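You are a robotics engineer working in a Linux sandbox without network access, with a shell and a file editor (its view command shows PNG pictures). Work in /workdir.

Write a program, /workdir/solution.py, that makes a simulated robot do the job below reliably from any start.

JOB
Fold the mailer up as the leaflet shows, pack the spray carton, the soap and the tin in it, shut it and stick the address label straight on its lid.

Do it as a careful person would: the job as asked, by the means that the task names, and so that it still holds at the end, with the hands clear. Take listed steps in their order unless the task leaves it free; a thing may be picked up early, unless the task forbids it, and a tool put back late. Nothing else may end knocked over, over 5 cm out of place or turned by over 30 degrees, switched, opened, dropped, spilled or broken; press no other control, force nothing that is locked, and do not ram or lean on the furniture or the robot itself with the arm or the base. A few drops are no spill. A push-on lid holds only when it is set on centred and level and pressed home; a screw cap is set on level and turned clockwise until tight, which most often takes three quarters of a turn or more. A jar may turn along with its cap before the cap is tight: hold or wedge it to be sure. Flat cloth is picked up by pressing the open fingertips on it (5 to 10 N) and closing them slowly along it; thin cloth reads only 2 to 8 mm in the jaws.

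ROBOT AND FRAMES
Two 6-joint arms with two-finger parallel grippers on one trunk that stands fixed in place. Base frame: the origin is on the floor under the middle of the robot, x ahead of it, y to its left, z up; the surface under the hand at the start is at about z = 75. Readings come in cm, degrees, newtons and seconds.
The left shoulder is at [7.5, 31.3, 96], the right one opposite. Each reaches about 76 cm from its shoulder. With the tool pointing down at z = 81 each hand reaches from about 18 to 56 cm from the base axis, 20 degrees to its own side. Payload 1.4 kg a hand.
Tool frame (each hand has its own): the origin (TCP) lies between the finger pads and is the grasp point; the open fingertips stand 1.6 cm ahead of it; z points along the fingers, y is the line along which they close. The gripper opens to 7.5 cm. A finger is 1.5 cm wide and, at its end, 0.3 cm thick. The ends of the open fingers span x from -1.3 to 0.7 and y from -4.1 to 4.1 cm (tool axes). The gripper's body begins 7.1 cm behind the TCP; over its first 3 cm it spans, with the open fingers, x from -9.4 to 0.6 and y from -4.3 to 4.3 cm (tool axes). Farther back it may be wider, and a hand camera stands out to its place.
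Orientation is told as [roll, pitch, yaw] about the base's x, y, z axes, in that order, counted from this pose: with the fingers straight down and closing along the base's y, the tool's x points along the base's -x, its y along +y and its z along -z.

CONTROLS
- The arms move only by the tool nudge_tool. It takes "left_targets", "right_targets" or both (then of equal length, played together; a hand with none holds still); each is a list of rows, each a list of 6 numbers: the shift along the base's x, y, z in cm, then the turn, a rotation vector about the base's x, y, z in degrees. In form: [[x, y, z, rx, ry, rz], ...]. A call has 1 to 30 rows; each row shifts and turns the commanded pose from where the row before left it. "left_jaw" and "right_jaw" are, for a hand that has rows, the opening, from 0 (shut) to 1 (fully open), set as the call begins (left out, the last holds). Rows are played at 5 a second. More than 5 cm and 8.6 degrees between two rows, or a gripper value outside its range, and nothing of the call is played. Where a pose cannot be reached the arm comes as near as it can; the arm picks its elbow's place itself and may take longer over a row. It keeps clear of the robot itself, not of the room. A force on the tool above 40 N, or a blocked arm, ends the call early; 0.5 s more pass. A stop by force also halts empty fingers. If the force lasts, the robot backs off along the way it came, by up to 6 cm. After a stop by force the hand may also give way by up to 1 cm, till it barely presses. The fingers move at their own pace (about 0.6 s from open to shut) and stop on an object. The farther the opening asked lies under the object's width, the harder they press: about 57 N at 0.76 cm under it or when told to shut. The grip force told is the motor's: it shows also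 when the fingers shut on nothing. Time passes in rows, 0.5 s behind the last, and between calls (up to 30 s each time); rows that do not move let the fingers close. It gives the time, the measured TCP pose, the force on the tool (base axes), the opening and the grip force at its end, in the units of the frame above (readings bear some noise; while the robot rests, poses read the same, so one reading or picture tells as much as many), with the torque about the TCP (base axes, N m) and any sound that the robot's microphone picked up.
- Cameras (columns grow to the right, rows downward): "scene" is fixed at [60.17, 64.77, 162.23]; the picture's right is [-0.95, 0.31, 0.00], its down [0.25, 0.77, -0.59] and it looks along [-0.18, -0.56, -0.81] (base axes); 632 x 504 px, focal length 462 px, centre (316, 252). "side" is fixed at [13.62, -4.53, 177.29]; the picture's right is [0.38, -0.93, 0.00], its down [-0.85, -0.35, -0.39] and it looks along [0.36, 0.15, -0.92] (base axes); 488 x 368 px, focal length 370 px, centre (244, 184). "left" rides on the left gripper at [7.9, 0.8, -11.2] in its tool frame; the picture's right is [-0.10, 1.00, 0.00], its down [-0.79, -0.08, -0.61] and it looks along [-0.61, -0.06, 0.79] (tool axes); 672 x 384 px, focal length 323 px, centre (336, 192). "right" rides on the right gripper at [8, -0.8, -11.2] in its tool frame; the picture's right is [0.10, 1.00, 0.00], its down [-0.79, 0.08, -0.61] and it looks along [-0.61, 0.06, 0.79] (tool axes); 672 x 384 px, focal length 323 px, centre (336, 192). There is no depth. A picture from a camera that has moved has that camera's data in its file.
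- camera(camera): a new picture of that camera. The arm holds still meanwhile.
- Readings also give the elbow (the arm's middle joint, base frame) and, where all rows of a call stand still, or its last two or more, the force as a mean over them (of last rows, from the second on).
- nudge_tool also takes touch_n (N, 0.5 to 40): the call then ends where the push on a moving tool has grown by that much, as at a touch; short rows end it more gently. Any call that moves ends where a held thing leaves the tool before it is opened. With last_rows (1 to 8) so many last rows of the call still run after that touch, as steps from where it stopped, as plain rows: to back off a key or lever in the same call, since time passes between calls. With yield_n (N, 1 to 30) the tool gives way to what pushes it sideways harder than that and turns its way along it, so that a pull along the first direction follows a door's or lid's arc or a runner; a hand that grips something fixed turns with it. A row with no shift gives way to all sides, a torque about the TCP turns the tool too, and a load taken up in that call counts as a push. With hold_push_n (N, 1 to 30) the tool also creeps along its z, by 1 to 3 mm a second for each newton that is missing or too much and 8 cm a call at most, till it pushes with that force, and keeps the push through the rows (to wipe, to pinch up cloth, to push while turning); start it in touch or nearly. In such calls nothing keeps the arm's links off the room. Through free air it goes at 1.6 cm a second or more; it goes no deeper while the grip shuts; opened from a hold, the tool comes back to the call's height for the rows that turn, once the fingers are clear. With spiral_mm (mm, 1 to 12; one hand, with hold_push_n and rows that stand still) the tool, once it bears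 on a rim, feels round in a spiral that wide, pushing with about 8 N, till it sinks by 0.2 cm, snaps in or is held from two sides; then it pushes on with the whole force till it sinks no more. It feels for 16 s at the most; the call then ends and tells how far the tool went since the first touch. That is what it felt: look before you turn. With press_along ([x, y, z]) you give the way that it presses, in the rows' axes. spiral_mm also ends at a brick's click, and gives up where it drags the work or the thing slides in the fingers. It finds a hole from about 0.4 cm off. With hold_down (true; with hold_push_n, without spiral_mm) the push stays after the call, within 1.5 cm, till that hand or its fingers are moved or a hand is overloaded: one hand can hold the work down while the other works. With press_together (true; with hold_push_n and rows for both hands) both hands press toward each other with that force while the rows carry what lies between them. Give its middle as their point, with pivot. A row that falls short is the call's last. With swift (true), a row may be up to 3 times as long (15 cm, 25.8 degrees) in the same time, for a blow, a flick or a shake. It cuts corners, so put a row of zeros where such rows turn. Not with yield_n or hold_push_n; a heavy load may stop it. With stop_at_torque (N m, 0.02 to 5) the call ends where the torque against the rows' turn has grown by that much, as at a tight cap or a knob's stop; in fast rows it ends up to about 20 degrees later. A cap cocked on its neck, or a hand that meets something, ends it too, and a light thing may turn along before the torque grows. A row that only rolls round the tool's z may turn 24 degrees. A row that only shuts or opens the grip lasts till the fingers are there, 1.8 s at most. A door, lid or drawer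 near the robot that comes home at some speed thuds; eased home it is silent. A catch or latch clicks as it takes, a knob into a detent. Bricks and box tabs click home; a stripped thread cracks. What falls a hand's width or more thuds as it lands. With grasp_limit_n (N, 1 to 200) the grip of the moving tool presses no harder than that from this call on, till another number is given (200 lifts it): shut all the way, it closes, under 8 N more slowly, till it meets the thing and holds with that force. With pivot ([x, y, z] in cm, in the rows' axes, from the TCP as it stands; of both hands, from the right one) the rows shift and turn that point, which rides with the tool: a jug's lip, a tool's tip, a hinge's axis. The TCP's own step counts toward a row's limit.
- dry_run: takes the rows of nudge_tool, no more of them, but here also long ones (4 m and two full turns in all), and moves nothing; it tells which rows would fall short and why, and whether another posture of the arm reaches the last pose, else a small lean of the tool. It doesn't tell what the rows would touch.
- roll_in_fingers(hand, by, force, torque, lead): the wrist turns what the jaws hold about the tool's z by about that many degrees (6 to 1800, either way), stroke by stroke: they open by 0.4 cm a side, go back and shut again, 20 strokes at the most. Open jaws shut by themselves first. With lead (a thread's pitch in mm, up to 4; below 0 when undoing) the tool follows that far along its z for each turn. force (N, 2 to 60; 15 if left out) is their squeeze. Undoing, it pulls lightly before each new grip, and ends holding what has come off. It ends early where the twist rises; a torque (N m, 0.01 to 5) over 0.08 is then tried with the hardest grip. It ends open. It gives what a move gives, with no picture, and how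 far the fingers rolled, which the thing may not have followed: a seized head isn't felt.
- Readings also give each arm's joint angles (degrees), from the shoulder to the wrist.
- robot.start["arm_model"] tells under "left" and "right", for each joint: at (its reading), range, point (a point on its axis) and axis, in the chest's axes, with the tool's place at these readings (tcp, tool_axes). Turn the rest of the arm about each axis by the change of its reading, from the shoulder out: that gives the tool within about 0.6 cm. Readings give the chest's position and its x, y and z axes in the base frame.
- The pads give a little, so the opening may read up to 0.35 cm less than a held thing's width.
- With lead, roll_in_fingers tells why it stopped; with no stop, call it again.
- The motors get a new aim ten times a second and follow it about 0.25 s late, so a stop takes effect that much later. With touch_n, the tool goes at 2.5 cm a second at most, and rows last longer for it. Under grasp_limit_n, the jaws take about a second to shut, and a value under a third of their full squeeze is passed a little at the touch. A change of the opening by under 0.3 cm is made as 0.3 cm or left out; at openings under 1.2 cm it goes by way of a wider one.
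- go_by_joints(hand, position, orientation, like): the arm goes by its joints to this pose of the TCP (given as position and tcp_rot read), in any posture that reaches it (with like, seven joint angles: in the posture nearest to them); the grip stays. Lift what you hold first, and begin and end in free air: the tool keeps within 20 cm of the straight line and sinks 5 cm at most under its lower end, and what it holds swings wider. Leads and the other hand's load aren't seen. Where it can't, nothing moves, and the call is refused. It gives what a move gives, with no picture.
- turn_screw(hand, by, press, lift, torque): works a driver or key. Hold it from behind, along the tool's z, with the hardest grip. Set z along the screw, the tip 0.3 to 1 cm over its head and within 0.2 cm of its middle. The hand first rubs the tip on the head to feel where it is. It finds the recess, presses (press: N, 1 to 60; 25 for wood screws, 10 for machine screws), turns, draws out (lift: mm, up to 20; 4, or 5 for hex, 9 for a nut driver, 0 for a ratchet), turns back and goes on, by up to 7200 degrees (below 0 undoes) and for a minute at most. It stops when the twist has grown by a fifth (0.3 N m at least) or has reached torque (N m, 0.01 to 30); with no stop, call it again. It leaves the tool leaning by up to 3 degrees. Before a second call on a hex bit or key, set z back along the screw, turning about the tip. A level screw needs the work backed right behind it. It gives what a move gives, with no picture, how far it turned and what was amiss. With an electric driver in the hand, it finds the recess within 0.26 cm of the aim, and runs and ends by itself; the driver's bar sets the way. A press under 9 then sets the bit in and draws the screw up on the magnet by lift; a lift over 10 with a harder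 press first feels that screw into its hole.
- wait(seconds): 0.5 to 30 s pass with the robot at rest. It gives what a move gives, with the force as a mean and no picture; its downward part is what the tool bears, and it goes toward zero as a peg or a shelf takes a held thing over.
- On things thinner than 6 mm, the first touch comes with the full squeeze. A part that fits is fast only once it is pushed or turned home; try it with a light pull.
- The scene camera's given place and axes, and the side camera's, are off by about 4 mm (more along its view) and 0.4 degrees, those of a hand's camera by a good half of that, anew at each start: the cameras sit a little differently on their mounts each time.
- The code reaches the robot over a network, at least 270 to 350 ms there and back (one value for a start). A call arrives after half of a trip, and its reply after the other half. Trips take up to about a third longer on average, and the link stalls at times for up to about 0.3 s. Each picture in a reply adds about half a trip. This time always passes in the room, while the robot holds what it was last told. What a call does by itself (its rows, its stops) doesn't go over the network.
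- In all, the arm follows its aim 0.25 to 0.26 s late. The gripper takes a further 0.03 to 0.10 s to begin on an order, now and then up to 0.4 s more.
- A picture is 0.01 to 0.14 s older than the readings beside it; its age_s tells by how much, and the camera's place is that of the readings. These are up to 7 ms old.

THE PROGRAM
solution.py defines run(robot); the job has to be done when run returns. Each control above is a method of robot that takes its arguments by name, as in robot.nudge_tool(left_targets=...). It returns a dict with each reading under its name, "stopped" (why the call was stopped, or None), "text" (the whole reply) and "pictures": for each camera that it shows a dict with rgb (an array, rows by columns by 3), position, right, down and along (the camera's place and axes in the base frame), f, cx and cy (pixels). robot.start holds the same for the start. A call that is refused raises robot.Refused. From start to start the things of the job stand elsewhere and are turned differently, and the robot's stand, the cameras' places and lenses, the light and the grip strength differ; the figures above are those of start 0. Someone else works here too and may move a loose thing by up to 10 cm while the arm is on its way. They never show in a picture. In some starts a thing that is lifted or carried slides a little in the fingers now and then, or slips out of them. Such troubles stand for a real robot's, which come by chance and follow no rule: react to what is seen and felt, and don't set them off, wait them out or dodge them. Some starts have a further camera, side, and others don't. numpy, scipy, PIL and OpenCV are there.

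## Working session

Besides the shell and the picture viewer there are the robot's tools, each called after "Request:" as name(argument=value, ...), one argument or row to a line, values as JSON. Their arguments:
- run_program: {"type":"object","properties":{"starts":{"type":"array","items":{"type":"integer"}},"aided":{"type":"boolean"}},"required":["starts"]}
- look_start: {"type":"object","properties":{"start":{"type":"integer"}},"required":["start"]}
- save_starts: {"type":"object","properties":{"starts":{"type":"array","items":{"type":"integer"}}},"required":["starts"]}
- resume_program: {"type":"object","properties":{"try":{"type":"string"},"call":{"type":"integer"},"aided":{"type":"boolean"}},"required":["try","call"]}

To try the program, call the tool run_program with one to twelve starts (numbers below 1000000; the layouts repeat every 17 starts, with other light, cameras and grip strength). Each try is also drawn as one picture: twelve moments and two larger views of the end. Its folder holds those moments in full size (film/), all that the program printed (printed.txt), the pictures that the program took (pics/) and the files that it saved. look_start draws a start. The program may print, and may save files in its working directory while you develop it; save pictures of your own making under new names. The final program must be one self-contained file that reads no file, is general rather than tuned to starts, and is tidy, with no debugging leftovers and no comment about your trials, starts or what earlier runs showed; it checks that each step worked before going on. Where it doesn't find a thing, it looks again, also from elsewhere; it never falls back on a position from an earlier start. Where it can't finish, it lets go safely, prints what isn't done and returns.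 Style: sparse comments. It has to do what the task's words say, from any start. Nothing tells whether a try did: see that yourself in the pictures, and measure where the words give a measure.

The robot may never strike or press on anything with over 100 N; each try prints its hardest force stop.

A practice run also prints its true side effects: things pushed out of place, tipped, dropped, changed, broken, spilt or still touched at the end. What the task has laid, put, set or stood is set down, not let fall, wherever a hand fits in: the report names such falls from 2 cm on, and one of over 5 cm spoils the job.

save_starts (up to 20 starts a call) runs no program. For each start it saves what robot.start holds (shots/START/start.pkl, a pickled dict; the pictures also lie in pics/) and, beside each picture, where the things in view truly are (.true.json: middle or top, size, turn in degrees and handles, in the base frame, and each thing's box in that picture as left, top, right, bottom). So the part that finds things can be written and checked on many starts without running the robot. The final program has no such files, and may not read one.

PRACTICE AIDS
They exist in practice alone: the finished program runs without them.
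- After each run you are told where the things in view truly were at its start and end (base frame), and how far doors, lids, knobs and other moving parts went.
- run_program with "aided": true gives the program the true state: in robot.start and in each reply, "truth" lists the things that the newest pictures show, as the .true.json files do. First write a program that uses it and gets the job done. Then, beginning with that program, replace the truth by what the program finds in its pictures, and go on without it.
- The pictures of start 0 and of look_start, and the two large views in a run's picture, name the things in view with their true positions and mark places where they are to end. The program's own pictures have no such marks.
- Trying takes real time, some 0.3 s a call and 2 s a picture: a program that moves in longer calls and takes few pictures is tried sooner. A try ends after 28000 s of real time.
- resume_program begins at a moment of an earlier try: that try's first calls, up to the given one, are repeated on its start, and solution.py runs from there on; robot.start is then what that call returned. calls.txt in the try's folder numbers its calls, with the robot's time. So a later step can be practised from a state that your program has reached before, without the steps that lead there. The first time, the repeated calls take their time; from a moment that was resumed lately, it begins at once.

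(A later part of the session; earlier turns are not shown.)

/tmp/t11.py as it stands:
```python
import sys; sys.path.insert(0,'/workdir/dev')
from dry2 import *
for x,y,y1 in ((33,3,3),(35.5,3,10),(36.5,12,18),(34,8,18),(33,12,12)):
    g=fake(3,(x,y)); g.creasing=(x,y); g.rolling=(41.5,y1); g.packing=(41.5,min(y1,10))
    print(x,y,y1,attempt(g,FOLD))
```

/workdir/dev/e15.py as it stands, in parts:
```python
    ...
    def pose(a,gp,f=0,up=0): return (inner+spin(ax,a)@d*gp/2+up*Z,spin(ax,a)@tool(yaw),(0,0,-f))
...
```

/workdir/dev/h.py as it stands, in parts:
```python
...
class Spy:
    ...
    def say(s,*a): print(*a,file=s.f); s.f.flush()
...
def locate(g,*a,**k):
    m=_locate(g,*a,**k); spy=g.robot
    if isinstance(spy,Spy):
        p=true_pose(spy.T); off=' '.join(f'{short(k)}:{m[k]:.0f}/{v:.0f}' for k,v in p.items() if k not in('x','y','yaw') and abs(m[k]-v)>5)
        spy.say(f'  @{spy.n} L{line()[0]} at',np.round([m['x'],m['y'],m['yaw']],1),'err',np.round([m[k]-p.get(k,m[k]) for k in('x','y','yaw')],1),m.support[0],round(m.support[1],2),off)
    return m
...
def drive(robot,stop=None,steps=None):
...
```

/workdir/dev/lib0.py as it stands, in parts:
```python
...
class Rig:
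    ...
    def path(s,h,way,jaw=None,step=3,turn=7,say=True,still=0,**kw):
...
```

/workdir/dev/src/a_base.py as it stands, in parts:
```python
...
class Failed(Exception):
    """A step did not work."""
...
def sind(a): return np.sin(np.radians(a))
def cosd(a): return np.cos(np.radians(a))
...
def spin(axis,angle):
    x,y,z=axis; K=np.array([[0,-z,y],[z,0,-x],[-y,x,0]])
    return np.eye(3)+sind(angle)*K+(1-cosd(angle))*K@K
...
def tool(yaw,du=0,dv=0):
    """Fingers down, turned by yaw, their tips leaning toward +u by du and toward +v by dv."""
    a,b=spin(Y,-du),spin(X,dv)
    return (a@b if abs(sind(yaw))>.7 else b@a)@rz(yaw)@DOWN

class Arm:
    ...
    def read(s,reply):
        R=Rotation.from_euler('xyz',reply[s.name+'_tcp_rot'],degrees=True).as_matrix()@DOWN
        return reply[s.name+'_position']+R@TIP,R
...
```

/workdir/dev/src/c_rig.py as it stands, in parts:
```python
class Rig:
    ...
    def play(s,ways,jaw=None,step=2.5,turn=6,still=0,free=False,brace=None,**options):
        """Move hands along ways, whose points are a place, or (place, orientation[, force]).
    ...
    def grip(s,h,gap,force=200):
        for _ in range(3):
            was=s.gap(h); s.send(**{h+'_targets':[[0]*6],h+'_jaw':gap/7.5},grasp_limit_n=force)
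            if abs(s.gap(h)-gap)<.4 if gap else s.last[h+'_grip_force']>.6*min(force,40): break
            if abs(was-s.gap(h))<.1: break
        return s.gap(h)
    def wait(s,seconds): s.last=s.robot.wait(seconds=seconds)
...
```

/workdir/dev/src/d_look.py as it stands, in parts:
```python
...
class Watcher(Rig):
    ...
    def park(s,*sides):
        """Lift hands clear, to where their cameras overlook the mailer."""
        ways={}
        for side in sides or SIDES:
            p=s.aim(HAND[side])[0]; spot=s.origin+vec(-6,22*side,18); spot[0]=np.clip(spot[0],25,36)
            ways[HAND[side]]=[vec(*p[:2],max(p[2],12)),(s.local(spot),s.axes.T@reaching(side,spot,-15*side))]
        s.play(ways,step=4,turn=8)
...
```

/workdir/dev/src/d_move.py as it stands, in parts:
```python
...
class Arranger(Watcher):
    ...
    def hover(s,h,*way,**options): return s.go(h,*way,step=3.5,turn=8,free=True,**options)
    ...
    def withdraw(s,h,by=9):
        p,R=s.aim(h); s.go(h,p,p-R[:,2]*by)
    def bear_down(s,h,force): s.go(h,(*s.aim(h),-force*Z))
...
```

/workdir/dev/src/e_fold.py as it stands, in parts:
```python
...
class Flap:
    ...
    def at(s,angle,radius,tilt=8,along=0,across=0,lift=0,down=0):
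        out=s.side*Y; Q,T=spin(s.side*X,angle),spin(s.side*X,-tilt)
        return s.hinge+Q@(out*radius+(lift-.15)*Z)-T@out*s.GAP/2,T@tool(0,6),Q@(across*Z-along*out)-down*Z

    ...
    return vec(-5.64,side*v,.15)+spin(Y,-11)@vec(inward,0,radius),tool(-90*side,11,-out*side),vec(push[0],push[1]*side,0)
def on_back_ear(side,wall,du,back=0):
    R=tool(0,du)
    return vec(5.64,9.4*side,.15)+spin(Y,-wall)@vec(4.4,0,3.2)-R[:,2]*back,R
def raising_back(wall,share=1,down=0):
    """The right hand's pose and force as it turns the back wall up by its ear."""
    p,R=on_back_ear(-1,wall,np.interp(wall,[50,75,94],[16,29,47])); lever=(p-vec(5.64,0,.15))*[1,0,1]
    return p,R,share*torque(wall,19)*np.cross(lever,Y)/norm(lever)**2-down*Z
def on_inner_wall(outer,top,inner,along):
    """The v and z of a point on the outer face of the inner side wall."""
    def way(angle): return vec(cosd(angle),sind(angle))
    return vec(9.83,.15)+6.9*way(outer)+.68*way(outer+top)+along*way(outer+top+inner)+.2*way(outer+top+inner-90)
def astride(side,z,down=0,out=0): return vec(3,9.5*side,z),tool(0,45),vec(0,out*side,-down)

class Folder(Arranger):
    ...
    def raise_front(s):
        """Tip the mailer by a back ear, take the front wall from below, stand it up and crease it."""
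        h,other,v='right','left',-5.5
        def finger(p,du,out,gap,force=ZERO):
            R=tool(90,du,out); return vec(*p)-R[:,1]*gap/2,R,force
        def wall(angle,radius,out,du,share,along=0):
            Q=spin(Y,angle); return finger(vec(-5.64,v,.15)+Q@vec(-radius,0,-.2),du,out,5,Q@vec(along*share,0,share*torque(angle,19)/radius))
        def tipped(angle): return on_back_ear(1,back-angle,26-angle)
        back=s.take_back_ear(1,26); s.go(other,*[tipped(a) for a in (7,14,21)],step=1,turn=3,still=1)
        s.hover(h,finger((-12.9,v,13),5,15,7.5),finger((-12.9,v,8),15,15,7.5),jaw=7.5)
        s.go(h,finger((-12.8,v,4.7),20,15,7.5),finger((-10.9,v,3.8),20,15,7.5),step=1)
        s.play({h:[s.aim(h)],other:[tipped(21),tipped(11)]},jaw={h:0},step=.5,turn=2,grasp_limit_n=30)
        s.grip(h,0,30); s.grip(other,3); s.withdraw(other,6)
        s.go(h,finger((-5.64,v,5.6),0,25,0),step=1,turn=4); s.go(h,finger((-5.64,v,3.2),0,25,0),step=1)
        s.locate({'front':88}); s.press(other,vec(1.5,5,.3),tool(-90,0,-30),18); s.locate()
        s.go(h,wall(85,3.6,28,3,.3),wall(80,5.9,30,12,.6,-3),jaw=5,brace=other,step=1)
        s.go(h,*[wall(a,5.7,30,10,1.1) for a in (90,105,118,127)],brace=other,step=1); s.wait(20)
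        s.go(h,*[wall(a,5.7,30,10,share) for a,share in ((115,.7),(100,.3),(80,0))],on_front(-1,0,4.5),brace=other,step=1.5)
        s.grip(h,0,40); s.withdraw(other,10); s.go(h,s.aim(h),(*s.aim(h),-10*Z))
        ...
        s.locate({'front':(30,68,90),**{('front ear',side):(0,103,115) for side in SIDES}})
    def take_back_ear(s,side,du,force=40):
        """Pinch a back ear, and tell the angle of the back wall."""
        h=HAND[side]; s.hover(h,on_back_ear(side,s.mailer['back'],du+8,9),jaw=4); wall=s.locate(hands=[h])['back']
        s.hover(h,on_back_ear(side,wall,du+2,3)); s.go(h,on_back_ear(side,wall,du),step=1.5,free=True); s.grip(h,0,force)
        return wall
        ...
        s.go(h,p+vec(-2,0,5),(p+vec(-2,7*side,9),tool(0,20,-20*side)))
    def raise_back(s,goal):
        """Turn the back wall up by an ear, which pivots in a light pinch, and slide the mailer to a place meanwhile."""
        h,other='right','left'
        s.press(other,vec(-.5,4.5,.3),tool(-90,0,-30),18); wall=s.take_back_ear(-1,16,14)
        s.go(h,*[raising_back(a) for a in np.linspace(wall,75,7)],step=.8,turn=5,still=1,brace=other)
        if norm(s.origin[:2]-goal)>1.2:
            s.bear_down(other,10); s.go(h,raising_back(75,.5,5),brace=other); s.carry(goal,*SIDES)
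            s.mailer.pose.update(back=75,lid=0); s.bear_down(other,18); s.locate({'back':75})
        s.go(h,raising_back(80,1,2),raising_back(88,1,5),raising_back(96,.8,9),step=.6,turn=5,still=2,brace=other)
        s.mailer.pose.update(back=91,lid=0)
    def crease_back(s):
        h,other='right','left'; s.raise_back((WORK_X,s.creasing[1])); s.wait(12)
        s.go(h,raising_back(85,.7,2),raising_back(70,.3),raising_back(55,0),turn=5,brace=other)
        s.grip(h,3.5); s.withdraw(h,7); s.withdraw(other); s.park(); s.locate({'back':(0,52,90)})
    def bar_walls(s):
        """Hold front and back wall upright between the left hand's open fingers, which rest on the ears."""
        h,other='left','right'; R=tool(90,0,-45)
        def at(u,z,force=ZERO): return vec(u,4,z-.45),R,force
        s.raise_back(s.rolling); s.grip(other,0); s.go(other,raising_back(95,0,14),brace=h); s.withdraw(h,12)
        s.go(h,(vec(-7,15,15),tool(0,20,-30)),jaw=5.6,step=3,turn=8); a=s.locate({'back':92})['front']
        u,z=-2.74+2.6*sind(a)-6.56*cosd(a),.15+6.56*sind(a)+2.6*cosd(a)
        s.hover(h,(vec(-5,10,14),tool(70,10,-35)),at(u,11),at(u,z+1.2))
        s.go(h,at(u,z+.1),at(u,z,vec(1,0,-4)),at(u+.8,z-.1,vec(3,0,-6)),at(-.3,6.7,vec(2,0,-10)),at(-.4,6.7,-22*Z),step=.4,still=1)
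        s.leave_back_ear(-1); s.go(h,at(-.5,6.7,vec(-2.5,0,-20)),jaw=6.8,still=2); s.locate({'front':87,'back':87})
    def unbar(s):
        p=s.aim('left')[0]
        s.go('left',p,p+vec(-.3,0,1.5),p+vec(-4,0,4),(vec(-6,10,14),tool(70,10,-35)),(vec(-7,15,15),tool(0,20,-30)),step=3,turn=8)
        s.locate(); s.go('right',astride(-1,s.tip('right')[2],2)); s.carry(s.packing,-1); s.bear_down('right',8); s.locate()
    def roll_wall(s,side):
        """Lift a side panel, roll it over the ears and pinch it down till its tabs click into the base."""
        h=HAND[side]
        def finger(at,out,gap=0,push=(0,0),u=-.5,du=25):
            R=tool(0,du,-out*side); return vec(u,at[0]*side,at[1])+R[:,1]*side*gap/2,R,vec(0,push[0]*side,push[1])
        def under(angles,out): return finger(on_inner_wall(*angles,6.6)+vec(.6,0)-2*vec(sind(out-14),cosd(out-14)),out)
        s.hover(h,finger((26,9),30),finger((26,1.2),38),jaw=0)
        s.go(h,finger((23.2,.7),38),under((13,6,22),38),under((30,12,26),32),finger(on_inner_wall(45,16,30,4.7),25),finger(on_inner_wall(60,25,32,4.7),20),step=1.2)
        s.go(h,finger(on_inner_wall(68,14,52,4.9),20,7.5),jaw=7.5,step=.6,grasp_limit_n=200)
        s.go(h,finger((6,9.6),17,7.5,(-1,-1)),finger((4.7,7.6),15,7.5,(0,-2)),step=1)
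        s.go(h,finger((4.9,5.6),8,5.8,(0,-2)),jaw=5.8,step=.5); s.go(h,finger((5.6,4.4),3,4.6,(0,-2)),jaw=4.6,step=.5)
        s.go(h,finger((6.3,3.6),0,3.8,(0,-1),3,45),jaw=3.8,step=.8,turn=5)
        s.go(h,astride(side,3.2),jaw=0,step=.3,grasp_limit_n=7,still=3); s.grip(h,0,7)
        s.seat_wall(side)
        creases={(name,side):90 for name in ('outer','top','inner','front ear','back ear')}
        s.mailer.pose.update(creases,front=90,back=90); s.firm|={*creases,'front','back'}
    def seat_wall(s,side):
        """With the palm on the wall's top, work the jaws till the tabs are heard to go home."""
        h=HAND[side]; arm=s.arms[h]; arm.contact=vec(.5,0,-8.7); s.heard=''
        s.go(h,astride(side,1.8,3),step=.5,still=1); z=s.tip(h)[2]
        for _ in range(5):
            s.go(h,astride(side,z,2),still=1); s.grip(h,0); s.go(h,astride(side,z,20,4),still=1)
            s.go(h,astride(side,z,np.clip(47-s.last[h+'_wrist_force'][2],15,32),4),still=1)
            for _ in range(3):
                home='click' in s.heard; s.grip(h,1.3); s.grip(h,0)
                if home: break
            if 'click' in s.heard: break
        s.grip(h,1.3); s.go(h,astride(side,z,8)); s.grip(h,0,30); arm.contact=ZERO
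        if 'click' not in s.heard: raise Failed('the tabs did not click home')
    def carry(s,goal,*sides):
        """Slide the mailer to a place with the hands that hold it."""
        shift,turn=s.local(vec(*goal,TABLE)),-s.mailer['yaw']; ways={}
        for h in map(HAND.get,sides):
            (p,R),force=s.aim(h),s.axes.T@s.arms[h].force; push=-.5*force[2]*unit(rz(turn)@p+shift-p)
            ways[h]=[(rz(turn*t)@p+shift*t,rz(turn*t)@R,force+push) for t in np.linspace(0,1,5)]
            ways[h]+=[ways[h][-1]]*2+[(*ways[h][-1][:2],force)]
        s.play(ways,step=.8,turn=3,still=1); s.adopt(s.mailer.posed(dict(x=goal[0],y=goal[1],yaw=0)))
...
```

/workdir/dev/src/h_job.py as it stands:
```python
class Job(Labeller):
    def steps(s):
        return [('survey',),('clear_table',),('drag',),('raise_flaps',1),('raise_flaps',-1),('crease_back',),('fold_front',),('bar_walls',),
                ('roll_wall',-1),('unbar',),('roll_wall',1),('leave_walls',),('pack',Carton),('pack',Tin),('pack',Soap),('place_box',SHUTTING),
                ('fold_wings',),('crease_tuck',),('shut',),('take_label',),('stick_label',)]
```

```bash
cd /workdir/dev/src; cat > /tmp/ed.py <<'E'
def sub(f,a,b):
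    f='/workdir/dev/src/'+f; t=open(f).read(); assert t.count(a)==1,(f,a,t.count(a)); open(f,'w').write(t.replace(a,b))
def between(f,a,b,new):
    f='/workdir/dev/src/'+f; t=open(f).read(); i=t.index(a); j=t.index(b,i) if b else len(t); open(f,'w').write(t[:i]+new+t[j:])
E
python3 - <<'E'
import sys; sys.path.insert(0,'/tmp')
from ed import *
between('e_fold.py','def on_back_ear(','def on_inner_wall','''def on_back_ear(side,wall,du,down=0,back=0):
    R=tool(0,du)
    return vec(5.64,9.4*side,.15)+spin(Y,-wall)@vec(4.4,0,3.2)-R[:,2]*back,R,-down*Z
def on_back_ears(*way): return {h:[on_back_ear(side,*point) for point in way] for side,h in HAND.items()}
''')
between('e_fold.py','    def take_back_ear','    def bar_walls','''    def take_back_ears(s,du,*sides):
        """Pinch back ears, and tell the angle of the back wall."""
        def above(wall,du,back): return {HAND[side]:[on_back_ear(side,wall,du,0,back)] for side in sides}
        s.play(above(s.mailer['back'],du+8,9),jaw=4,step=3.5,turn=8,free=True); wall=s.locate(hands=[HAND[side] for side in sides])['back']
        s.play(above(wall,du+2,3),free=True); s.play(above(wall,du,0),step=1.5,free=True)
        for side in sides: s.grip(HAND[side],0)
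        return wall
    def leave_back_ear(s,side):
        h=HAND[side]; s.go(h,s.aim(h),step=.7); s.grip(h,3.5); p,R=s.aim(h)
        s.go(h,p+vec(-2,0,5),(p+vec(-2,7*side,9),tool(0,20,-20*side)))
    def raise_back(s,goal,du):
        """Turn the back wall up by both its ears in two strokes, and slide the mailer to a place between them."""
        du=max(du,s.mailer['back']-42); wall=s.take_back_ears(du,*SIDES); half=max(min(wall+48,62),wall)
        s.play(on_back_ears(*[(a,du+a-wall) for a in np.linspace(wall,half+2,6)]),turn=5,still=1)
        for side,h in HAND.items():
            s.grip(h,2); s.go(h,on_back_ear(side,half,half-42),turn=8,still=1); s.grip(h,0)
        s.carry(goal,*SIDES)
        s.play(on_back_ears(*[(a,a-42,max(a-64,0)*.28) for a in np.linspace(half,97,6)]),turn=5,still=2)
        s.mailer.pose.update(back=91,lid=0)
    def crease_back(s):
        s.raise_back((WORK_X,s.creasing[1]),4); s.wait(12)
        s.play(on_back_ears((85,43,4),(70,28,1),(58,18)),turn=5)
        s.play(on_back_ears((58,18)),jaw=3.5,still=2); s.play(on_back_ears((58,22,0,7))); s.park(); s.locate({'back':(0,52,90)})
''')
sub('e_fold.py',"s.raise_back(s.rolling); s.grip(other,0); s.go(other,raising_back(95,0,14),brace=h); s.withdraw(h,12)","s.raise_back(s.rolling,16); s.bear_down(other,14); s.leave_back_ear(1)")
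sub('e_fold.py',"s.take_back_ear(1,26)","s.take_back_ears(26,1)")
E
cd /workdir; python3 /tmp/t11.py
```

```text
33 3 3 ok
35.5 3 10 ok
36.5 12 18 crease_back[] take_back_ears:102 the right hand cannot reach [45.  3. 87.]
34 8 18 crease_back[] carry:172 the right hand cannot reach [47. -1. 81.]
33 12 12 crease_back[] carry:172 the right hand cannot reach [44.  3. 81.]
```

```bash
cd /workdir/dev/src; python3 - <<'E'
import sys; sys.path.insert(0,'/tmp')
from ed import *
sub('e_fold.py',"above(s.mailer['back'],du+8,9)","above(s.mailer['back'],du+10,8)")
between('e_fold.py','    def raise_back','    def bar_walls','''    def raise_back(s,goal,du):
        """Turn the back wall up by both its ears in two strokes, and slide the mailer to a place meanwhile."""
        def stroke(first,last): return on_back_ears(*[(a,a-38,max(a-68,0)*.33) for a in np.linspace(first,last,5)])
        du=max(du,s.mailer['back']-38); wall=s.take_back_ears(du,*SIDES); half=max(min(wall+46,62),wall)
        s.play(on_back_ears(*[(a,du+a-wall) for a in np.linspace(wall,half+2,6)]),turn=5,still=1)
        for side,h in HAND.items():
            s.grip(h,2); s.go(h,on_back_ear(side,half,half-38),turn=8,still=1); s.grip(h,0)
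        s.play(stroke(half,72),turn=5); s.carry(goal,*SIDES); s.play(stroke(72,96),turn=5,still=2)
        s.mailer.pose.update(back=91,lid=0)
    def crease_back(s):
        s.raise_back((WORK_X,s.creasing[1]),10); s.wait(12)
        s.play(on_back_ears((85,47,4),(70,32,1),(58,22)),turn=5)
        s.play(on_back_ears((58,22)),jaw=3.5,still=2); s.play(on_back_ears((58,26,0,7))); s.park(); s.locate({'back':(0,52,90)})
''')
sub('e_fold.py',"s.raise_back(s.rolling,16)","s.raise_back(s.rolling,18)")
E
cd /workdir; python3 /tmp/t11.py
```

```text
33 3 3 ok
35.5 3 10 ok
36.5 12 18 crease_back[] take_back_ears:103 the right hand cannot reach [47.  3. 78.]
34 8 18 ok
33 12 12 ok
```

```bash
cd /workdir/dev/src; python3 - <<'E'
import sys; sys.path.insert(0,'/tmp')
from ed import *
between('e_fold.py','    def raise_back','        s.play(on_back_ears((85,47,4)','''    def raise_back(s,goal):
        """Turn the back wall up by both its ears, stroke by stroke, and slide the mailer to a place meanwhile."""
        def stroke(last):
            s.play(on_back_ears(*[(a,du+a-wall,max(a-68,0)*.33) for a in np.linspace(wall,last,6)]),turn=5,still=1)
            return last,du+last-wall
        du=max(17,s.mailer['back']-38); wall=s.take_back_ears(du,*SIDES)
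        while wall<58:
            wall=stroke(min(wall+39,62))[0]; du=max(17,wall-38)
            for side,h in HAND.items():
                s.grip(h,2); s.go(h,on_back_ear(side,wall,du),turn=8,still=1); s.grip(h,0)
        wall,du=stroke(max(wall,72)); s.carry(goal,*SIDES); stroke(96)
        s.mailer.pose.update(back=91,lid=0)
    def crease_back(s):
        s.raise_back((WORK_X,s.creasing[1])); s.wait(12)
''')
sub('e_fold.py',"s.raise_back(s.rolling,18)","s.raise_back(s.rolling)")
E
cd /workdir; python3 /tmp/t11.py; cat > solution.py <<'E'
import sys; sys.path.insert(0,'/workdir/dev'); import h
def run(robot): h.drive(robot,stop='unbar')
E
```

```text
33 3 3 ok
35.5 3 10 ok
36.5 12 18 ok
34 8 18 ok
33 12 12 ok
```

Request:
resume_program(
  try="088_start56",
  call=130,
  aided=true,
)

```text
start 56: the program ran to its end; ended at 560 s after 210 calls; force stops 1, the hardest at 40 N; side effects: order box right side is still touched; order box right inner is still touched; order box left front ear is still touched; order box left back ear is still touched; picture: runs/089_start56/film.png
truly, at the start (base frame, cm): mailer middle [28.8, 15.5, 75.1], turned -114.0 degrees; spray carton middle [38.8, 46.6, 75.9], turned -67.0 degrees; mailer inside top [29.2, 15.3, 75.3], turned -114.0 degrees; soap middle [27.2, -19.9, 75.8], turned -86.0 degrees; tin middle [48.7, 30.7, 75.8], turned 78.0 degrees; address label middle [35.7, -27.0, 82.5], turned -96.0 degrees; mailer right back ear middle [32.0, 0.8, 75.1], turned to 0.0 degrees (shut 90.0, open 0.0); mailer right wall top middle [21.7, -0.1, 75.1], turned to 0.0 degrees (shut 90.0, open 0.0); mailer right outer wall middle [23.3, 3.3, 75.1], turned to -0.0 degrees (shut 90.0, open 0.0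); mailer right inner wall middle [20.2, -3.5, 75.1], turned to 0.0 degrees (shut 90.0, open 0.0); mailer right lid wing middle [40.6, -2.2, 75.1], turned to 0.0 degrees (shut 90.0, open 0.0); mailer right front ear middle [15.7, 8.2, 75.1], turned to -0.0 degrees (shut 90.0, open 0.0); mailer back wall middle [37.1, 11.7, 75.1], turned to -0.0 degrees (shut 90.0, open 0.0); mailer lid middle [45.2, 8.0, 75.1], turned to -0.0 degrees (shut 90.0, open 0.0); mailer front wall middle [20.5, 19.2, 75.1], turned to 0.0 degrees (shut 90.0, open 0.0); mailer left front ear middle [25.6, 30.1, 75.1], turned to -0.0 degrees (shut 90.0, open 0.0)
truly, at the end (base frame, cm): mailer middle [41.0, 18.4, 75.1], turned -88.0 degrees; spray carton middle [30.6, 48.9, 75.9], turned -57.0 degrees; mailer inside top [41.4, 18.4, 75.3], turned -88.0 degrees; soap middle [27.2, -19.9, 75.8], turned -86.0 degrees; tin middle [53.7, 34.4, 75.8], turned 82.0 degrees; address label middle [35.7, -27.0, 82.5], turned -96.0 degrees; mailer right outer wall middle [41.4, 8.6, 78.6], turned to 90.2 degrees (shut 90.0, open 0.0); mailer right inner wall middle [41.4, 9.2, 79.0], turned to 117.0 degrees (shut 90.0, open 0.0); mailer right back ear middle [45.1, 9.1, 78.8], turned to 89.8 degrees (shut 90.0, open 0.0); mailer right wall top middle [41.4, 8.9, 82.2], turned to 62.7 degrees (shut 90.0, open 0.0); mailer right front ear middle [37.8, 8.7, 78.8], turned to 89.8 degrees (shut 90.0, open 0.0); mailer left front ear middle [36.9, 27.2, 78.8], turned to 102.5 degrees (shut 90.0, open 0.0); mailer left back ear middle [44.2, 28.2, 78.8], turned to 86.4 degrees (shut 90.0, open 0.0); mailer back wall middle [47.2, 18.7, 78.6], turned to 81.4 degrees (shut 90.0, open 0.0); mailer front wall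 middle [34.9, 18.1, 78.5], turned to 81.7 degrees (shut 90.0, open 0.0); mailer lid middle [48.5, 18.7, 87.4], turned to -0.3 degrees (shut 90.0, open 0.0)
truly, parts that move: mailer right back ear turns from 90 (shut) to 0 (open) degrees: 0 at the start, -0.1 to 172 on the way, 89.8 at the end; mailer right wall top turns from 90 (shut) to 0 (open) degrees: 0 at the start, 0 to 73.8 on the way, 62.7 at the end; mailer right outer wall turns from 90 (shut) to 0 (open) degrees: -0 at the start, -0 to 90.7 on the way, 90.2 at the end; mailer right inner wall turns from 90 (shut) to 0 (open) degrees: 0 at the start, 0 to 119.1 on the way, 117 at the end; mailer right lid wing turns from 90 (shut) to 0 (open) degrees: 0 at the start, 0 to 0 on the way, 0 at the end; mailer right front ear turns from 90 (shut) to 0 (open) degrees: -0 at the start, -2.6 to 172 on the way, 89.8 at the end; mailer back wall turns from 90 (shut) to 0 (open) degrees: -0 at the start, -0 to 92.4 on the way, 81.4 at the end; mailer lid turns from 90 (shut) to 0 (open) degrees: -0 at the start, -5.8 to 0.1 on the way, -0.3 at the end
```

```bash
cd /workdir; python3 dev/o.py 89 56 130:166 v | cut -c1-170;  python3 dev/o.py 89 56 232:312 v | cut -c1-170; python3 dev/o.py 89 s
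```

```text
### 089_start56
== crease_back call 130 t 206 | lbear=96 linn=18 ltop=2 rbear=96 rinn=17 rtop=2 @34.7,10.6,-1
#131 L102 l [6.4 9.4 10.5] e [-0.3 0.2 -0] F [-5 2 0] g 3.99 | @=(34.7, 10.6, -1, 0) lbear=96 linn=18 ltop=2 rbear=96 rinn=17 rtop=2
#131 L102 r [6.4 -9.4 10.5] e [0.1 -0 -0.1] F [-5 -6 -1] g 3.99 |
 @135 L102 at [34.4 10.6 -1] err [-0.3 -0 0] 941 0.98
#136 L103 l [9.1 9.4 6.2] e [-0.2 0.2 -0.1] F [-4 2 0] g 3.99 |
#136 L103 r [9.1 -9.4 6.2] e [-0.2 -0.4 -0.2] F [-6 -5 0] g 3.99 |
#137 L103 l [10 9.4 3.3] e [-0.1 -0 0] F [-5 2 0] g 3.99 |
#137 L103 r [10 -9.4 3.3] e [0.2 -0 0.2] F [-7 -5 0] g 3.99 |
#138 grip l 0.21 54.1 lbear=90
#139 grip r 0.21 53.7 rbear=90
#140 L112 l [7 9.4 5.4] e [0.2 -0 0.2] F [0 1 4] g 0.21 | @=(34.6, 10.6, -1, 1) back=38 lbear=91
#140 L112 r [7 -9.4 5.4] e [0.1 0.2 0.4] F [2 3 -1] g 0.21 |
#141 grip l 2.01 0.2
#142 L118 l [7 9.4 5.4] e [0 -0.1 0] F [-4 -1 0] g 2.01 |
#143 grip l 0.21 53.9 lbear=90
#144 grip r 2.01 0.2
#145 L118 r [7 -9.4 5.4] e [0.1 -0 0] F [-5 -3 0] g 2.01 | back=37
#146 grip r 0.21 54.1 @=(34.5, 10.6, -1, 1)
#147 L112 l [4.9 9.4 5.5] e [0.3 -0.1 0.3] F [3 0 -1] g 0.21 | @=(34.6, 10.6, -1, 2) back=60 lbear=91
#147 L112 r [4.9 -9.4 5.5] e [0.2 0.1 0.3] F [3 3 -1] g 0.21 |
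#148 grip l 2.01 0.1 @=(34.5, 10.6, -1, 2)
#149 L118 l [4.9 9.4 5.5] e [0 -0.1 -0.1] F [-1 -1 0] g 2.01 | @=(34.5, 10.7, -1, 2)
#150 grip l 0.21 54.7 @=(34.5, 10.6, -1, 2) rbear=91
#151 grip r 2.01 0.0
#152 L118 r [4.9 -9.4 5.5] e [0 -0 -0.1] F [-3 -3 0] g 2.01 | lbear=90
#153 grip r 0.21 54.5 @=(34.5, 10.5, -1, 2) back=59 rbear=90
#154 L112 l [4 9.4 5.3] e [-0 0 0.1] F [4 0 0] g 0.21 | @=(34.2, 10.6, -1, 3) back=69 lbear=91
#154 L112 r [4 -9.4 5.3] e [-0.1 0.2 0.1] F [3 3 0] g 0.21 |
#155 L175 l [10.9 10 5.3] e [-0.2 -0.2 -0.4] F [-2 1 1] g 0.21 | @=(41.1, 10.8, 0, 0) back=71 lbear=90 ltop=1
#155 L175 r [11.2 -8.8 5.3] e [-0.1 0 -0.4] F [-3 -3 2] g 0.21 |
#156 L112 l [2 9.4 4.2] e [0.1 -0.3 -0.2] F [2 0 10] g 0.21 | back=92
#156 L112 r [2 -9.4 4.2] e [0.1 0 -0.2] F [1 0 11] g 0.21 |
#158 L123 l [5.3 9.4 5.6] e [0.1 -0.1 -0.1] F [-8 2 0] g 0.21 | @=(41.3, 11.0, -1, 1) back=55 rbear=89
#158 L123 r [5.3 -9.4 5.6] e [-0.1 0.1 -0.1] F [-7 -6 0] g 0.21 |
#159 L124 l [5.3 9.4 5.6] e [0.1 -0.1 -0.1] F [-3 0 0] g 3.51 | @=(41.3, 11.0, 0, 0) back=47
#159 L124 r [5.3 -9.4 5.6] e [-0 0.1 -0] F [-4 -2 0] g 3.51 |
#160 L124 l [2.2 9.4 11.9] e [0.4 -0.3 0.2] F [4 -1 -2] g 3.51 |
#160 L124 r [2.2 -9.4 11.9] e [0.1 0.5 0.5] F [3 2 -1] g 3.51 |
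#161 L87 l [-6 22 18] e [0.2 -0.1 0.3] F [3 0 -1] g 3.51 |
#161 L87 r [-6 -22 18] e [0.1 0.1 0.4] F [1 2 0] g 3.51 |
 @165 L124 at [41 11.1 -0.5] err [-0.3 0.1 -0.5] 1269 0.97
== fold_front call 165 t 267 | back=47 lbear=90 rbear=89 @41.3,11.0,0
#166 L102 l [1.7 9.4 12] e [0.2 -0.4 0.1] F [-1 1 2] g 3.99 | front=1
### 089_start56
#232 L94 r [-6.9 -10 12.1] e [0.2 0.2 0.3] F [4 4 1] g 4.14 | front=71 rfear=104
#233 L14 l [1 10 9] e [0 0.2 0] F [3 -1 -2] g 0.0 | rfear=103
#234 L87 l [-6.7 21.8 18] e [-0.1 0.1 0.1] F [-1 -1 -3] g 0.0 |
#234 L87 r [-5.5 -22.2 18] e [-0 -0.1 -0.4] F [-4 -2 -2] g 4.14 |
 @238 L98 at [42.2 10.5 -1.4] err [-0.3 0.1 -0.4] 1406 0.82
== bar_walls call 238 t 399 | back=45 front=71 lfear=104 rfear=103 @42.5,10.4,-1
#239 L102 l [3 9.4 12.6] e [0.1 0 -0] F [-1 0 2] g 3.99 |
#239 L102 r [3 -9.4 12.6] e [-0.3 -0.1 -0.4] F [-6 -6 -1] g 4.14 |
 @243 L102 at [42.4 10.4 -1.3] err [-0.1 0 -0.3] 845 0.87
#244 L103 l [5.5 9.4 8.4] e [-0.3 0.1 -0.3] F [-6 1 -1] g 3.99 |
#244 L103 r [5.5 -9.4 8.4] e [0.1 -0.1 -0.1] F [-7 -6 -1] g 4.14 |
#245 L103 l [6.5 9.4 5.5] e [0.3 -0.1 0.1] F [-7 0 1] g 3.99 |
#245 L103 r [6.5 -9.4 5.5] e [-0.1 -0 0.1] F [-1 -1 0] g 4.14 |
#246 grip l 0.21 53.9 @=(42.6, 10.5, -1, 0) lbear=90
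#247 grip r 0.21 53.7 rbear=90
#248 L112 l [4.9 9.4 5.5] e [0.3 0.1 0.4] F [4 0 -1] g 0.21 | @=(42.5, 10.5, -1, 1) back=61 lbear=91 rbear=91
#248 L112 r [4.9 -9.4 5.5] e [0.1 0.3 0.3] F [4 3 0] g 0.21 |
#249 grip l 2.01 0.0
#250 L118 l [4.9 9.4 5.5] e [-0.3 -0 -0.1] F [-5 1 0] g 2.01 | @=(42.5, 10.6, -1, 1)
#251 grip l 0.21 54.1 @=(42.4, 10.6, -1, 1)
#252 grip r 2.01 0.0 lbear=90
#253 L118 r [4.9 -9.4 5.5] e [-0 -0.1 -0.1] F [-5 -4 0] g 2.01 |
#254 grip r 0.21 53.5 @=(42.4, 10.4, -1, 1) lfear=103
#255 L112 l [4 9.4 5.3] e [-0.2 0.1 -0.2] F [5 -1 0] g 0.21 | @=(42.3, 10.5, -1, 1) back=70 rbear=90
#255 L112 r [4 -9.4 5.3] e [-0 0.2 -0] F [4 3 -1] g 0.21 |
#256 L175 l [2.7 17.1 5.3] e [-0.5 0.2 -0.3] F [2 -1 -2] g 0.21 | @=(41.0, 18.2, 1, 0) rbear=91
#256 L175 r [3.1 -1.7 5.3] e [-0.3 0.4 -0.3] F [-4 -4 2] g 0.21 |
#257 L112 l [2 9.4 4.2] e [-0.3 0.2 -0.3] F [0 2 17] g 0.21 | @=(41.0, 18.1, 1, 0)
#257 L112 r [2 -9.4 4.2] e [0 0.4 -0.1] F [3 2 8] g 0.21 |
#258 L15 r [2 -9.4 4.2] e [-0.1 0.4 -0.2] F [2 3 12] g 0.21 |
#259 L107 l [2 9.4 4.2] e [-0.2 0.2 -0.1] F [-1 0 5] g 0.21 |
#260 grip l 3.51 0.0 lfear=104 rbear=90
#261 L108 l [-0 16.4 13.2] e [-0.3 -0.1 -0.1] F [-5 -2 -2] g 3.51 | @=(40.9, 18.1, 1, 0) back=92
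#262 L130 l [-7 15 15] e [0.1 -0 0.4] F [5 2 1] g 5.61 |
 @266 L130 at [40.6 18.1 0.8] err [-0.3 -0 -0.2] 972 0.9 lid:5/-0
#267 L10 l [-2 4 7.9] e [-0 0 0.1] F [0 1 2] g 5.61 |
#268 L133 l [-0.4 4 6.2] e [0.5 0.1 0.2] F [4 0 21] g 5.55 | front=91 lfear=106 lid=-6
#269 L107 r [2.7 -9.5 4.2] e [0.1 0.3 0.1] F [3 2 -2] g 0.21 |
#270 grip r 3.51 0.0 back=90 front=92 lid=-3
#271 L108 r [0.7 -16.5 13.2] e [0.3 0 0] F [-3 -1 -1] g 3.51 | lwin=-3
#272 L134 l [-0.5 4 6.2] e [1.1 0.1 0.3] F [7 -2 20] g 6.75 | back=81 front=91 lbear=89 lfear=105 lid=0 lout=1 lwin=-1
 @276 L134 at [40.6 18.1 0.8] err [-0.3 0 -0.2] 740 0.97 lfear:99/105
== roll_wall -1 call 276 t 457 | back=81 front=91 lbear=89 @40.9,18.1,1
#277 L10 r [-0.5 -26 1.2] e [0.2 -0.1 0.1] F [0 1 4] g 0.0 | @=(40.8, 18.1, 1, 0)
#278 L146 r [-0.5 -11.4 11.1] e [0.1 -0.2 0] F [-4 -6 1] g 0.0 | front=92 rinn=37 rout=62 rtop=13
#279 L147 r [-0.5 -12.8 9.6] e [0.3 0.3 0.6] F [2 3 1] g 7.47 | rinn=28 rout=81 rtop=9
#280 L148 r [-0.5 -8.3 6.6] e [0.2 -0.6 -0.1] F [-3 -5 3] g 7.47 | @=(40.8, 18.2, 1, 0) lbear=88 lfear=104 rbear=93 rinn=45 rout=91 rtop=51
#281 L149 r [-0.5 -7.8 5.2] e [0.2 0.2 0.1] F [-4 -5 2] g 5.79 | front=91 rinn=49 rout=90 rtop=65
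#282 L149 r [-0.5 -7.9 4.3] e [0.1 0.4 0.3] F [-3 -5 1] g 4.59 | rinn=54 rout=89 rtop=73
#283 L150 r [3 -8.2 3.6] e [-1.4 0.4 -0] F [1 3 0] g 3.81 | @=(40.9, 18.3, 2, 0) lbear=92 lfear=105 rbear=91 rfear=97 rinn=73 rtop=74
#284 L151 r [3 -9.5 3.2] e [-0.4 0.5 0.2] F [-3 -3 0] g 0.93 | @=(41.0, 18.3, 3, 0) back=82 lbear=94 rbear=90 rfear=90 rinn=111 rout=90 rtop=69
#285 grip r 0.9 9.1
#286 L158 r [3 -9.5 1.8] e [-0.4 0.5 1.4] F [-4 -1 12] g 0.9 |
#287 L160 r [3 -9.5 3.2] e [-0.4 0.5 0.1] F [-2 -1 0] g 0.9 | front=90
#288 grip r 0.84 54.1 rinn=112 rtop=68
#289 L160 r [3 -9.5 3.2] e [-0.6 0.2 -0.3] F [-2 4 17] g 0.84 |
 !! 290 ['stopped in row 5 (right hand): the arm was blocked; the commanded pose is now the measured one']
#290 L161 r [2.7 -9.1 3.2] e [0 0 0] F [0 1 5] g 0.84 | lfear=104
#291 grip r 1.26 0.7 lbear=93 lfear=103 rinn=111 rtop=64
#292 grip r 0.87 29.0 @=(41.0, 18.4, 3, 0) lfear=104 rinn=114 rtop=65
#293 grip r 1.26 0.3 rinn=113 rtop=64
#294 grip r 0.84 54.3 rinn=115 rtop=65
#295 grip r 1.38 0.5 back=81 rinn=113 rtop=62
#296 grip r 0.81 54.6 @=(40.9, 18.4, 3, 0) rinn=117 rtop=63
#297 L160 r [3 -9.5 3.2] e [-0.5 0.6 -0] F [1 4 4] g 0.81 | lbear=92 rtop=62
#298 grip r 0.81 53.9 lfear=103
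#299 L160 r [3 -9.5 3.2] e [-0.7 0.3 -0.5] F [-5 2 23] g 0.81 | back=82
#300 L161 r [3 -9.5 3.2] e [-0.9 0 -1] F [-6 2 26] g 0.81 |
 !! 301 ['stopped in row 1 (right hand): the force on the tool passed its limit at 40 N (the readings are from after the stop); the commanded pose is now the measured one
#302 grip r 1.29 1.0 @=(41.2, 18.0, 3, 0) back=81 front=83 lbear=90 rinn=116 rtop=60
#303 grip r 0.84 54.2 @=(41.2, 18.2, 3, 0) rinn=118 rtop=62
#304 grip r 1.35 0.2 @=(41.1, 18.1, 3, 0) rinn=116 rtop=60
#305 grip r 0.84 54.0 @=(41.1, 18.2, 3, 0) lfear=104 rinn=118 rtop=61
#306 grip r 1.32 0.4 rinn=117 rtop=60
#307 grip r 0.81 54.0 @=(41.1, 18.3, 3, 0) front=84 rinn=118 rtop=61
#308 L160 r [3 -9.5 3.2] e [-0.5 0.3 -1.1] F [1 4 -3] g 0.81 | rinn=119
#309 grip r 0.81 53.9
#310 L160 r [3 -9.5 3.2] e [-0.7 0 -1.5] F [-1 6 15] g 0.81 | @=(41.1, 18.2, 2, 0)
 !! 311 ['stopped in row 5 (right hand): the arm was blocked; the commanded pose is now the measured one']
#311 L161 r [2.6 -9.3 2] e [0 0 0] F [-1 0 6] g 0.81 | @=(41.1, 18.3, 3, 0) lbear=89 rinn=118
#312 grip r 1.38 1.1 @=(41.1, 18.1, 3, 0) front=82 lbear=88 rinn=116 rtop=59
### 089_start56
== EXC call 340 Failed('the tabs did not click home') ['roll_wall:152', 'seat_wall:167'] | front=82 lbear=86 lfear=102 rfear=90 rinn=117 rout=90 rtop=63 @41.0,18.4,2
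```

```bash
cd /workdir; for r in 052 053 054 055 056 057 058 059; do echo "## $r"; grep -E "^==|wto=|heard" runs/${r}_start3/o.txt | sed -E 's/  +/ /g; s/ e \[[^]]*\]//; s/@=\([^)]*\)//; s/l[a-z]{2,3}=-?[0-9]+ ?//g' | cut -c1-120 | head -14; done; head -3 runs/089_start56/calls.txt; tail -2 runs/089_start56/calls.txt
```

```text
## 052
 pic scene  bwa=18 fwa=90 rfea=90 riwa=107 rowa=90 rwto=72
== test [] after call 142
#159 l [-0. -2. 7.] F [-3 1 6] g 5.57 |  fwa=90 riwa=109 rwto=69
 pic left fwa=92 riwa=64 rowa=53 rwto=44
## 053
== test [] after call 123
#124 grip r 2.06 1.1  bwa=81 fwa=82 rbea=89 rfea=89 riwa=96 rrowa=89 rwto=71
#126 grip r 1.42 1.9  li=-1 rbea=90 rfea=90 riwa=104 rowa=90 rwto=70
#130 r [-0.5 -9.2 3.2] F [ 3 3 -2] g 1.16 |  riwa=108 rwto=69
#131 grip r 0.87 39.1  riwa=111 rwto=70
#138 grip r 1.45 0.0  li=0 riwa=108 rwto=69
#140 grip r 2.96 0.1  fwa=81 rbea=89 rfea=89 riwa=97 rowa=89 rwto=66
#141 r [-0.5 -9.2 3.2] F [-2 -2 -2] g 2.99 |  bwa=81 riwa=100 rwto=65
## 054
== test [] after call 122
#123 r [-0.5 -9.6 3. ] F [0 3 2] g 1.59 |  bwa=85 fwa=91 rbea=89 rfea=90 riwa=94 rrowa=89 rwto=77
#124 grip r 0.93 4.6 rbea=90 riwa=111 rowa=90 rwto=69
#132 grip r 1.54 0.2 riwa=110 rwto=68
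#133 grip r 2.96 0.2 riwa=105 rwto=67
## 055
== test [] after call 125
#126 grip r 1.33 0.2  bwa=85 fwa=91 rbea=90 rfea=90 riwa=108 rrowa=90 rwto=69
#129 r [ 3. -9.2 2.2] F [-1 1 5] g 1.3 | rwto=70
#136 grip r 3.02 0.1  riwa=101 rowa=89 rwto=66
#137 grip r 5.02 0.5 rfea=89 riwa=94 rowa=88 rwto=64
## 056
== test [] after call 129
#130 grip r 0.93 6.5  bwa=85 fwa=91 rbea=90 rfea=90 riwa=111 rrowa=90 rwto=69
#139 grip r 2.96 0.2 riwa=102 rowa=89 rwto=66
#140 grip r 4.96 0.2  riwa=95 rwto=64
## 057
== test [] after call 131
#132 l [-0.4 5. 9. ] F [-1 0 2] g 7.51 |  bwa=82 fwa=91 rbea=90 rfea=90 riwa=111 rrowa=90 rwto=69
## 058
== test [] after call 131
#132 r [ 3. -9.2 1.8] F [-1 0 13] g 0.93 |  bwa=85 fwa=91 rbea=90 rfea=90 riwa=111 rrowa=90 rwto=69
#134 r [ 3. -9.2 1.8] F [-3 -1 26] g 0.93 | riwa=110 rwto=70
#137 r [ 3. -9.2 2.6] F [-2 -1 -1] g 1.22 | riwa=110 rwto=69
#138 grip r 3.02 0.7 riwa=102 rowa=89 rwto=67
#139 grip r 5.05 0.1 riwa=96 rwto=64
## 059
== test [] after call 129
#130 r [ 3. -9.2 2.8] F [ 2 2 -4] g 1.3 |  bwa=85 fwa=91 rbea=90 rfea=90 riwa=107 rrowa=90 rwto=70
#133 l [-1.4 4. 6.2] F [ 8 -1 21] g 6.58 | bwa=82 fwa=90 rwto=69
#138 r [ 3. -9.2 1.8] F [-3 -1 20] g 0.9 | riwa=110 rwto=70
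#139 r [ 3. -9.2 1.8] F [-4 1 26] g 0.9 | riwa=108 rwto=72
#140 r [ 3. -9.2 2.6] F [2 3 0] g 0.9 |  rwto=73
#141 grip r 3.02 0.0 riwa=107 rwto=72
1 1.9 s nudge_tool
2 2.2 s camera
3 2.8 s camera
339 558.2 s nudge_tool
340 559.4 s nudge_tool
```

```bash
cd /workdir/dev/src; python3 - <<'E'
import sys; sys.path.insert(0,'/tmp')
from ed import *
between('e_fold.py',"        s.go(h,(vec(-7,15,15),tool(0,20,-30)),jaw=5.6","    def unbar",'''        s.go(h,(vec(-7,15,15),tool(0,20,-30)),jaw=5,step=3,turn=8); a=s.locate({'back':92})['front']
        u,z=-2.9+2.6*sind(a)-6.56*cosd(a),.15+6.56*sind(a)+2.6*cosd(a)
        s.hover(h,(vec(-5,10,14),tool(70,10,-35)),at(u,11),at(u,z+1.2))
        s.go(h,at(u,z+.1),at(u,z,vec(1,0,-4)),at(u+.8,z-.1,vec(2,0,-6)),at(-.4,6.7,-10*Z),at(-.4,6.7,-18*Z),step=.4,still=1)
        s.leave_back_ear(-1); s.locate({'front':88,'back':88})
''')
between('e_fold.py',"        s.seat_wall(side)\n","    def carry",'''    def seat_wall(s,side):
        """With the palm on the wall's top, work the jaws till the tabs are heard to go home."""
        h=HAND[side]; arm=s.arms[h]; arm.contact=vec(.5,0,-8.7); s.heard=''
        s.go(h,astride(side,1.8,3),step=.5,still=1); z=s.tip(h)[2]
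        s.go(h,astride(side,z,10),still=1)
        for force,jaw in ((15,0),(22,0),(30,0),(30,1.3),(30,0),(30,1.3),(30,0)):
            s.go(h,(*s.aim(h),arm.force),jaw=jaw,grasp_limit_n=3,still=10,hold_push_n=force,press_along=[0,0,-1]); s.robot.say(s.last['text'][:0],s.last[h+'_grip_force'])
            s.grip(h,jaw,3); s.robot.say(s.last[h+'_wrist_force'],s.tip(h))
            if 'click' in s.heard: break
        if 'click' not in s.heard: raise Failed('the tabs did not click home')
        creases={(name,side):90 for name in ('outer','top','inner','front ear','back ear')}
        s.mailer.pose.update(creases,front=90,back=90); s.firm|={*creases,'front','back'}
''')
sub('h_job.py',"('roll_wall',-1),('unbar',),('roll_wall',1),","('roll_wall',-1),('seat_wall',-1),('unbar',),('roll_wall',1),('seat_wall',1),")
E
cd /workdir; sed -i 's/\[3:12\]/[3:14]/' dev/dry2.py; sed -i 's/L\[12:\]/L[14:]/' /tmp/t8.py
```

```text
(no output)
```

Request:
resume_program(
  try="089_start56",
  call=238,
  aided=true,
)

```text
start 56: the program ran to its end; ended at 507 s after 62 calls; force stops 0; side effects: order box right side is still touched; order box right inner is still touched; order box left front ear is still touched; order box left back ear is still touched; order box right roll is still touched; picture: runs/090_start56/film.png
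truly, at the start (base frame, cm): mailer middle [28.8, 15.5, 75.1], turned -114.0 degrees; spray carton middle [38.8, 46.6, 75.9], turned -67.0 degrees; mailer inside top [29.2, 15.3, 75.3], turned -114.0 degrees; soap middle [27.2, -19.9, 75.8], turned -86.0 degrees; tin middle [48.7, 30.7, 75.8], turned 78.0 degrees; address label middle [35.7, -27.0, 82.5], turned -96.0 degrees; mailer right back ear middle [32.0, 0.8, 75.1], turned to 0.0 degrees (shut 90.0, open 0.0); mailer right wall top middle [21.7, -0.1, 75.1], turned to 0.0 degrees (shut 90.0, open 0.0); mailer right outer wall middle [23.3, 3.3, 75.1], turned to -0.0 degrees (shut 90.0, open 0.0); mailer right inner wall middle [20.2, -3.5, 75.1], turned to 0.0 degrees (shut 90.0, open 0.0); mailer right lid wing middle [40.6, -2.2, 75.1], turned to 0.0 degrees (shut 90.0, open 0.0); mailer right front ear middle [15.7, 8.2, 75.1], turned to -0.0 degrees (shut 90.0, open 0.0); mailer back wall middle [37.1, 11.7, 75.1], turned to -0.0 degrees (shut 90.0, open 0.0); mailer lid middle [45.2, 8.0, 75.1], turned to -0.0 degrees (shut 90.0, open 0.0); mailer front wall middle [20.5, 19.2, 75.1], turned to 0.0 degrees (shut 90.0, open 0.0); mailer left front ear middle [25.6, 30.1, 75.1], turned to -0.0 degrees (shut 90.0, open 0.0)
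truly, at the end (base frame, cm): mailer middle [41.3, 18.2, 75.1], turned -88.0 degrees; spray carton middle [30.6, 48.9, 75.9], turned -57.0 degrees; mailer inside top [41.7, 18.2, 75.3], turned -88.0 degrees; soap middle [27.2, -19.9, 75.8], turned -86.0 degrees; tin middle [53.7, 34.4, 75.8], turned 82.0 degrees; address label middle [35.7, -27.0, 82.5], turned -96.0 degrees; mailer right back ear middle [44.6, 8.9, 78.4], turned to 92.7 degrees (shut 90.0, open 0.0); mailer right inner wall middle [41.5, 9.4, 78.9], turned to 102.0 degrees (shut 90.0, open 0.0); mailer right outer wall middle [41.6, 8.4, 78.6], turned to 90.4 degrees (shut 90.0, open 0.0); mailer right wall top middle [41.5, 8.8, 82.2], turned to 71.1 degrees (shut 90.0, open 0.0); mailer right front ear middle [38.5, 8.7, 78.4], turned to 92.7 degrees (shut 90.0, open 0.0); mailer left front ear middle [37.9, 27.0, 78.4], turned to 104.2 degrees (shut 90.0, open 0.0); mailer left back ear middle [44.0, 27.7, 78.4], turned to 92.0 degrees (shut 90.0, open 0.0); mailer back wall middle [46.8, 18.4, 78.6], turned to 91.1 degrees (shut 90.0, open 0.0); mailer lid middle [46.8, 18.4, 87.5], turned to -1.1 degrees (shut 90.0, open 0.0); mailer front wall middle [35.7, 18.0, 78.6], turned to 91.1 degrees (shut 90.0, open 0.0)
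truly, parts that move: mailer right back ear turns from 90 (shut) to 0 (open) degrees: 0 at the start, 0 to 96.3 on the way, 92.7 at the end; mailer right wall top turns from 90 (shut) to 0 (open) degrees: 0 at the start, 0 to 71.1 on the way, 71.1 at the end; mailer right outer wall turns from 90 (shut) to 0 (open) degrees: -0 at the start, -0 to 90.4 on the way, 90.4 at the end; mailer right inner wall turns from 90 (shut) to 0 (open) degrees: 0 at the start, 0 to 119 on the way, 102 at the end; mailer right lid wing turns from 90 (shut) to 0 (open) degrees: 0 at the start, 0 to 0 on the way, 0 at the end; mailer right front ear turns from 90 (shut) to 0 (open) degrees: -0 at the start, -2.6 to 172 on the way, 92.7 at the end; mailer back wall turns from 90 (shut) to 0 (open) degrees: -0 at the start, -0 to 92.4 on the way, 91.1 at the end; mailer lid turns from 90 (shut) to 0 (open) degrees: -0 at the start, -1.9 to -0 on the way, -1.1 at the end
```

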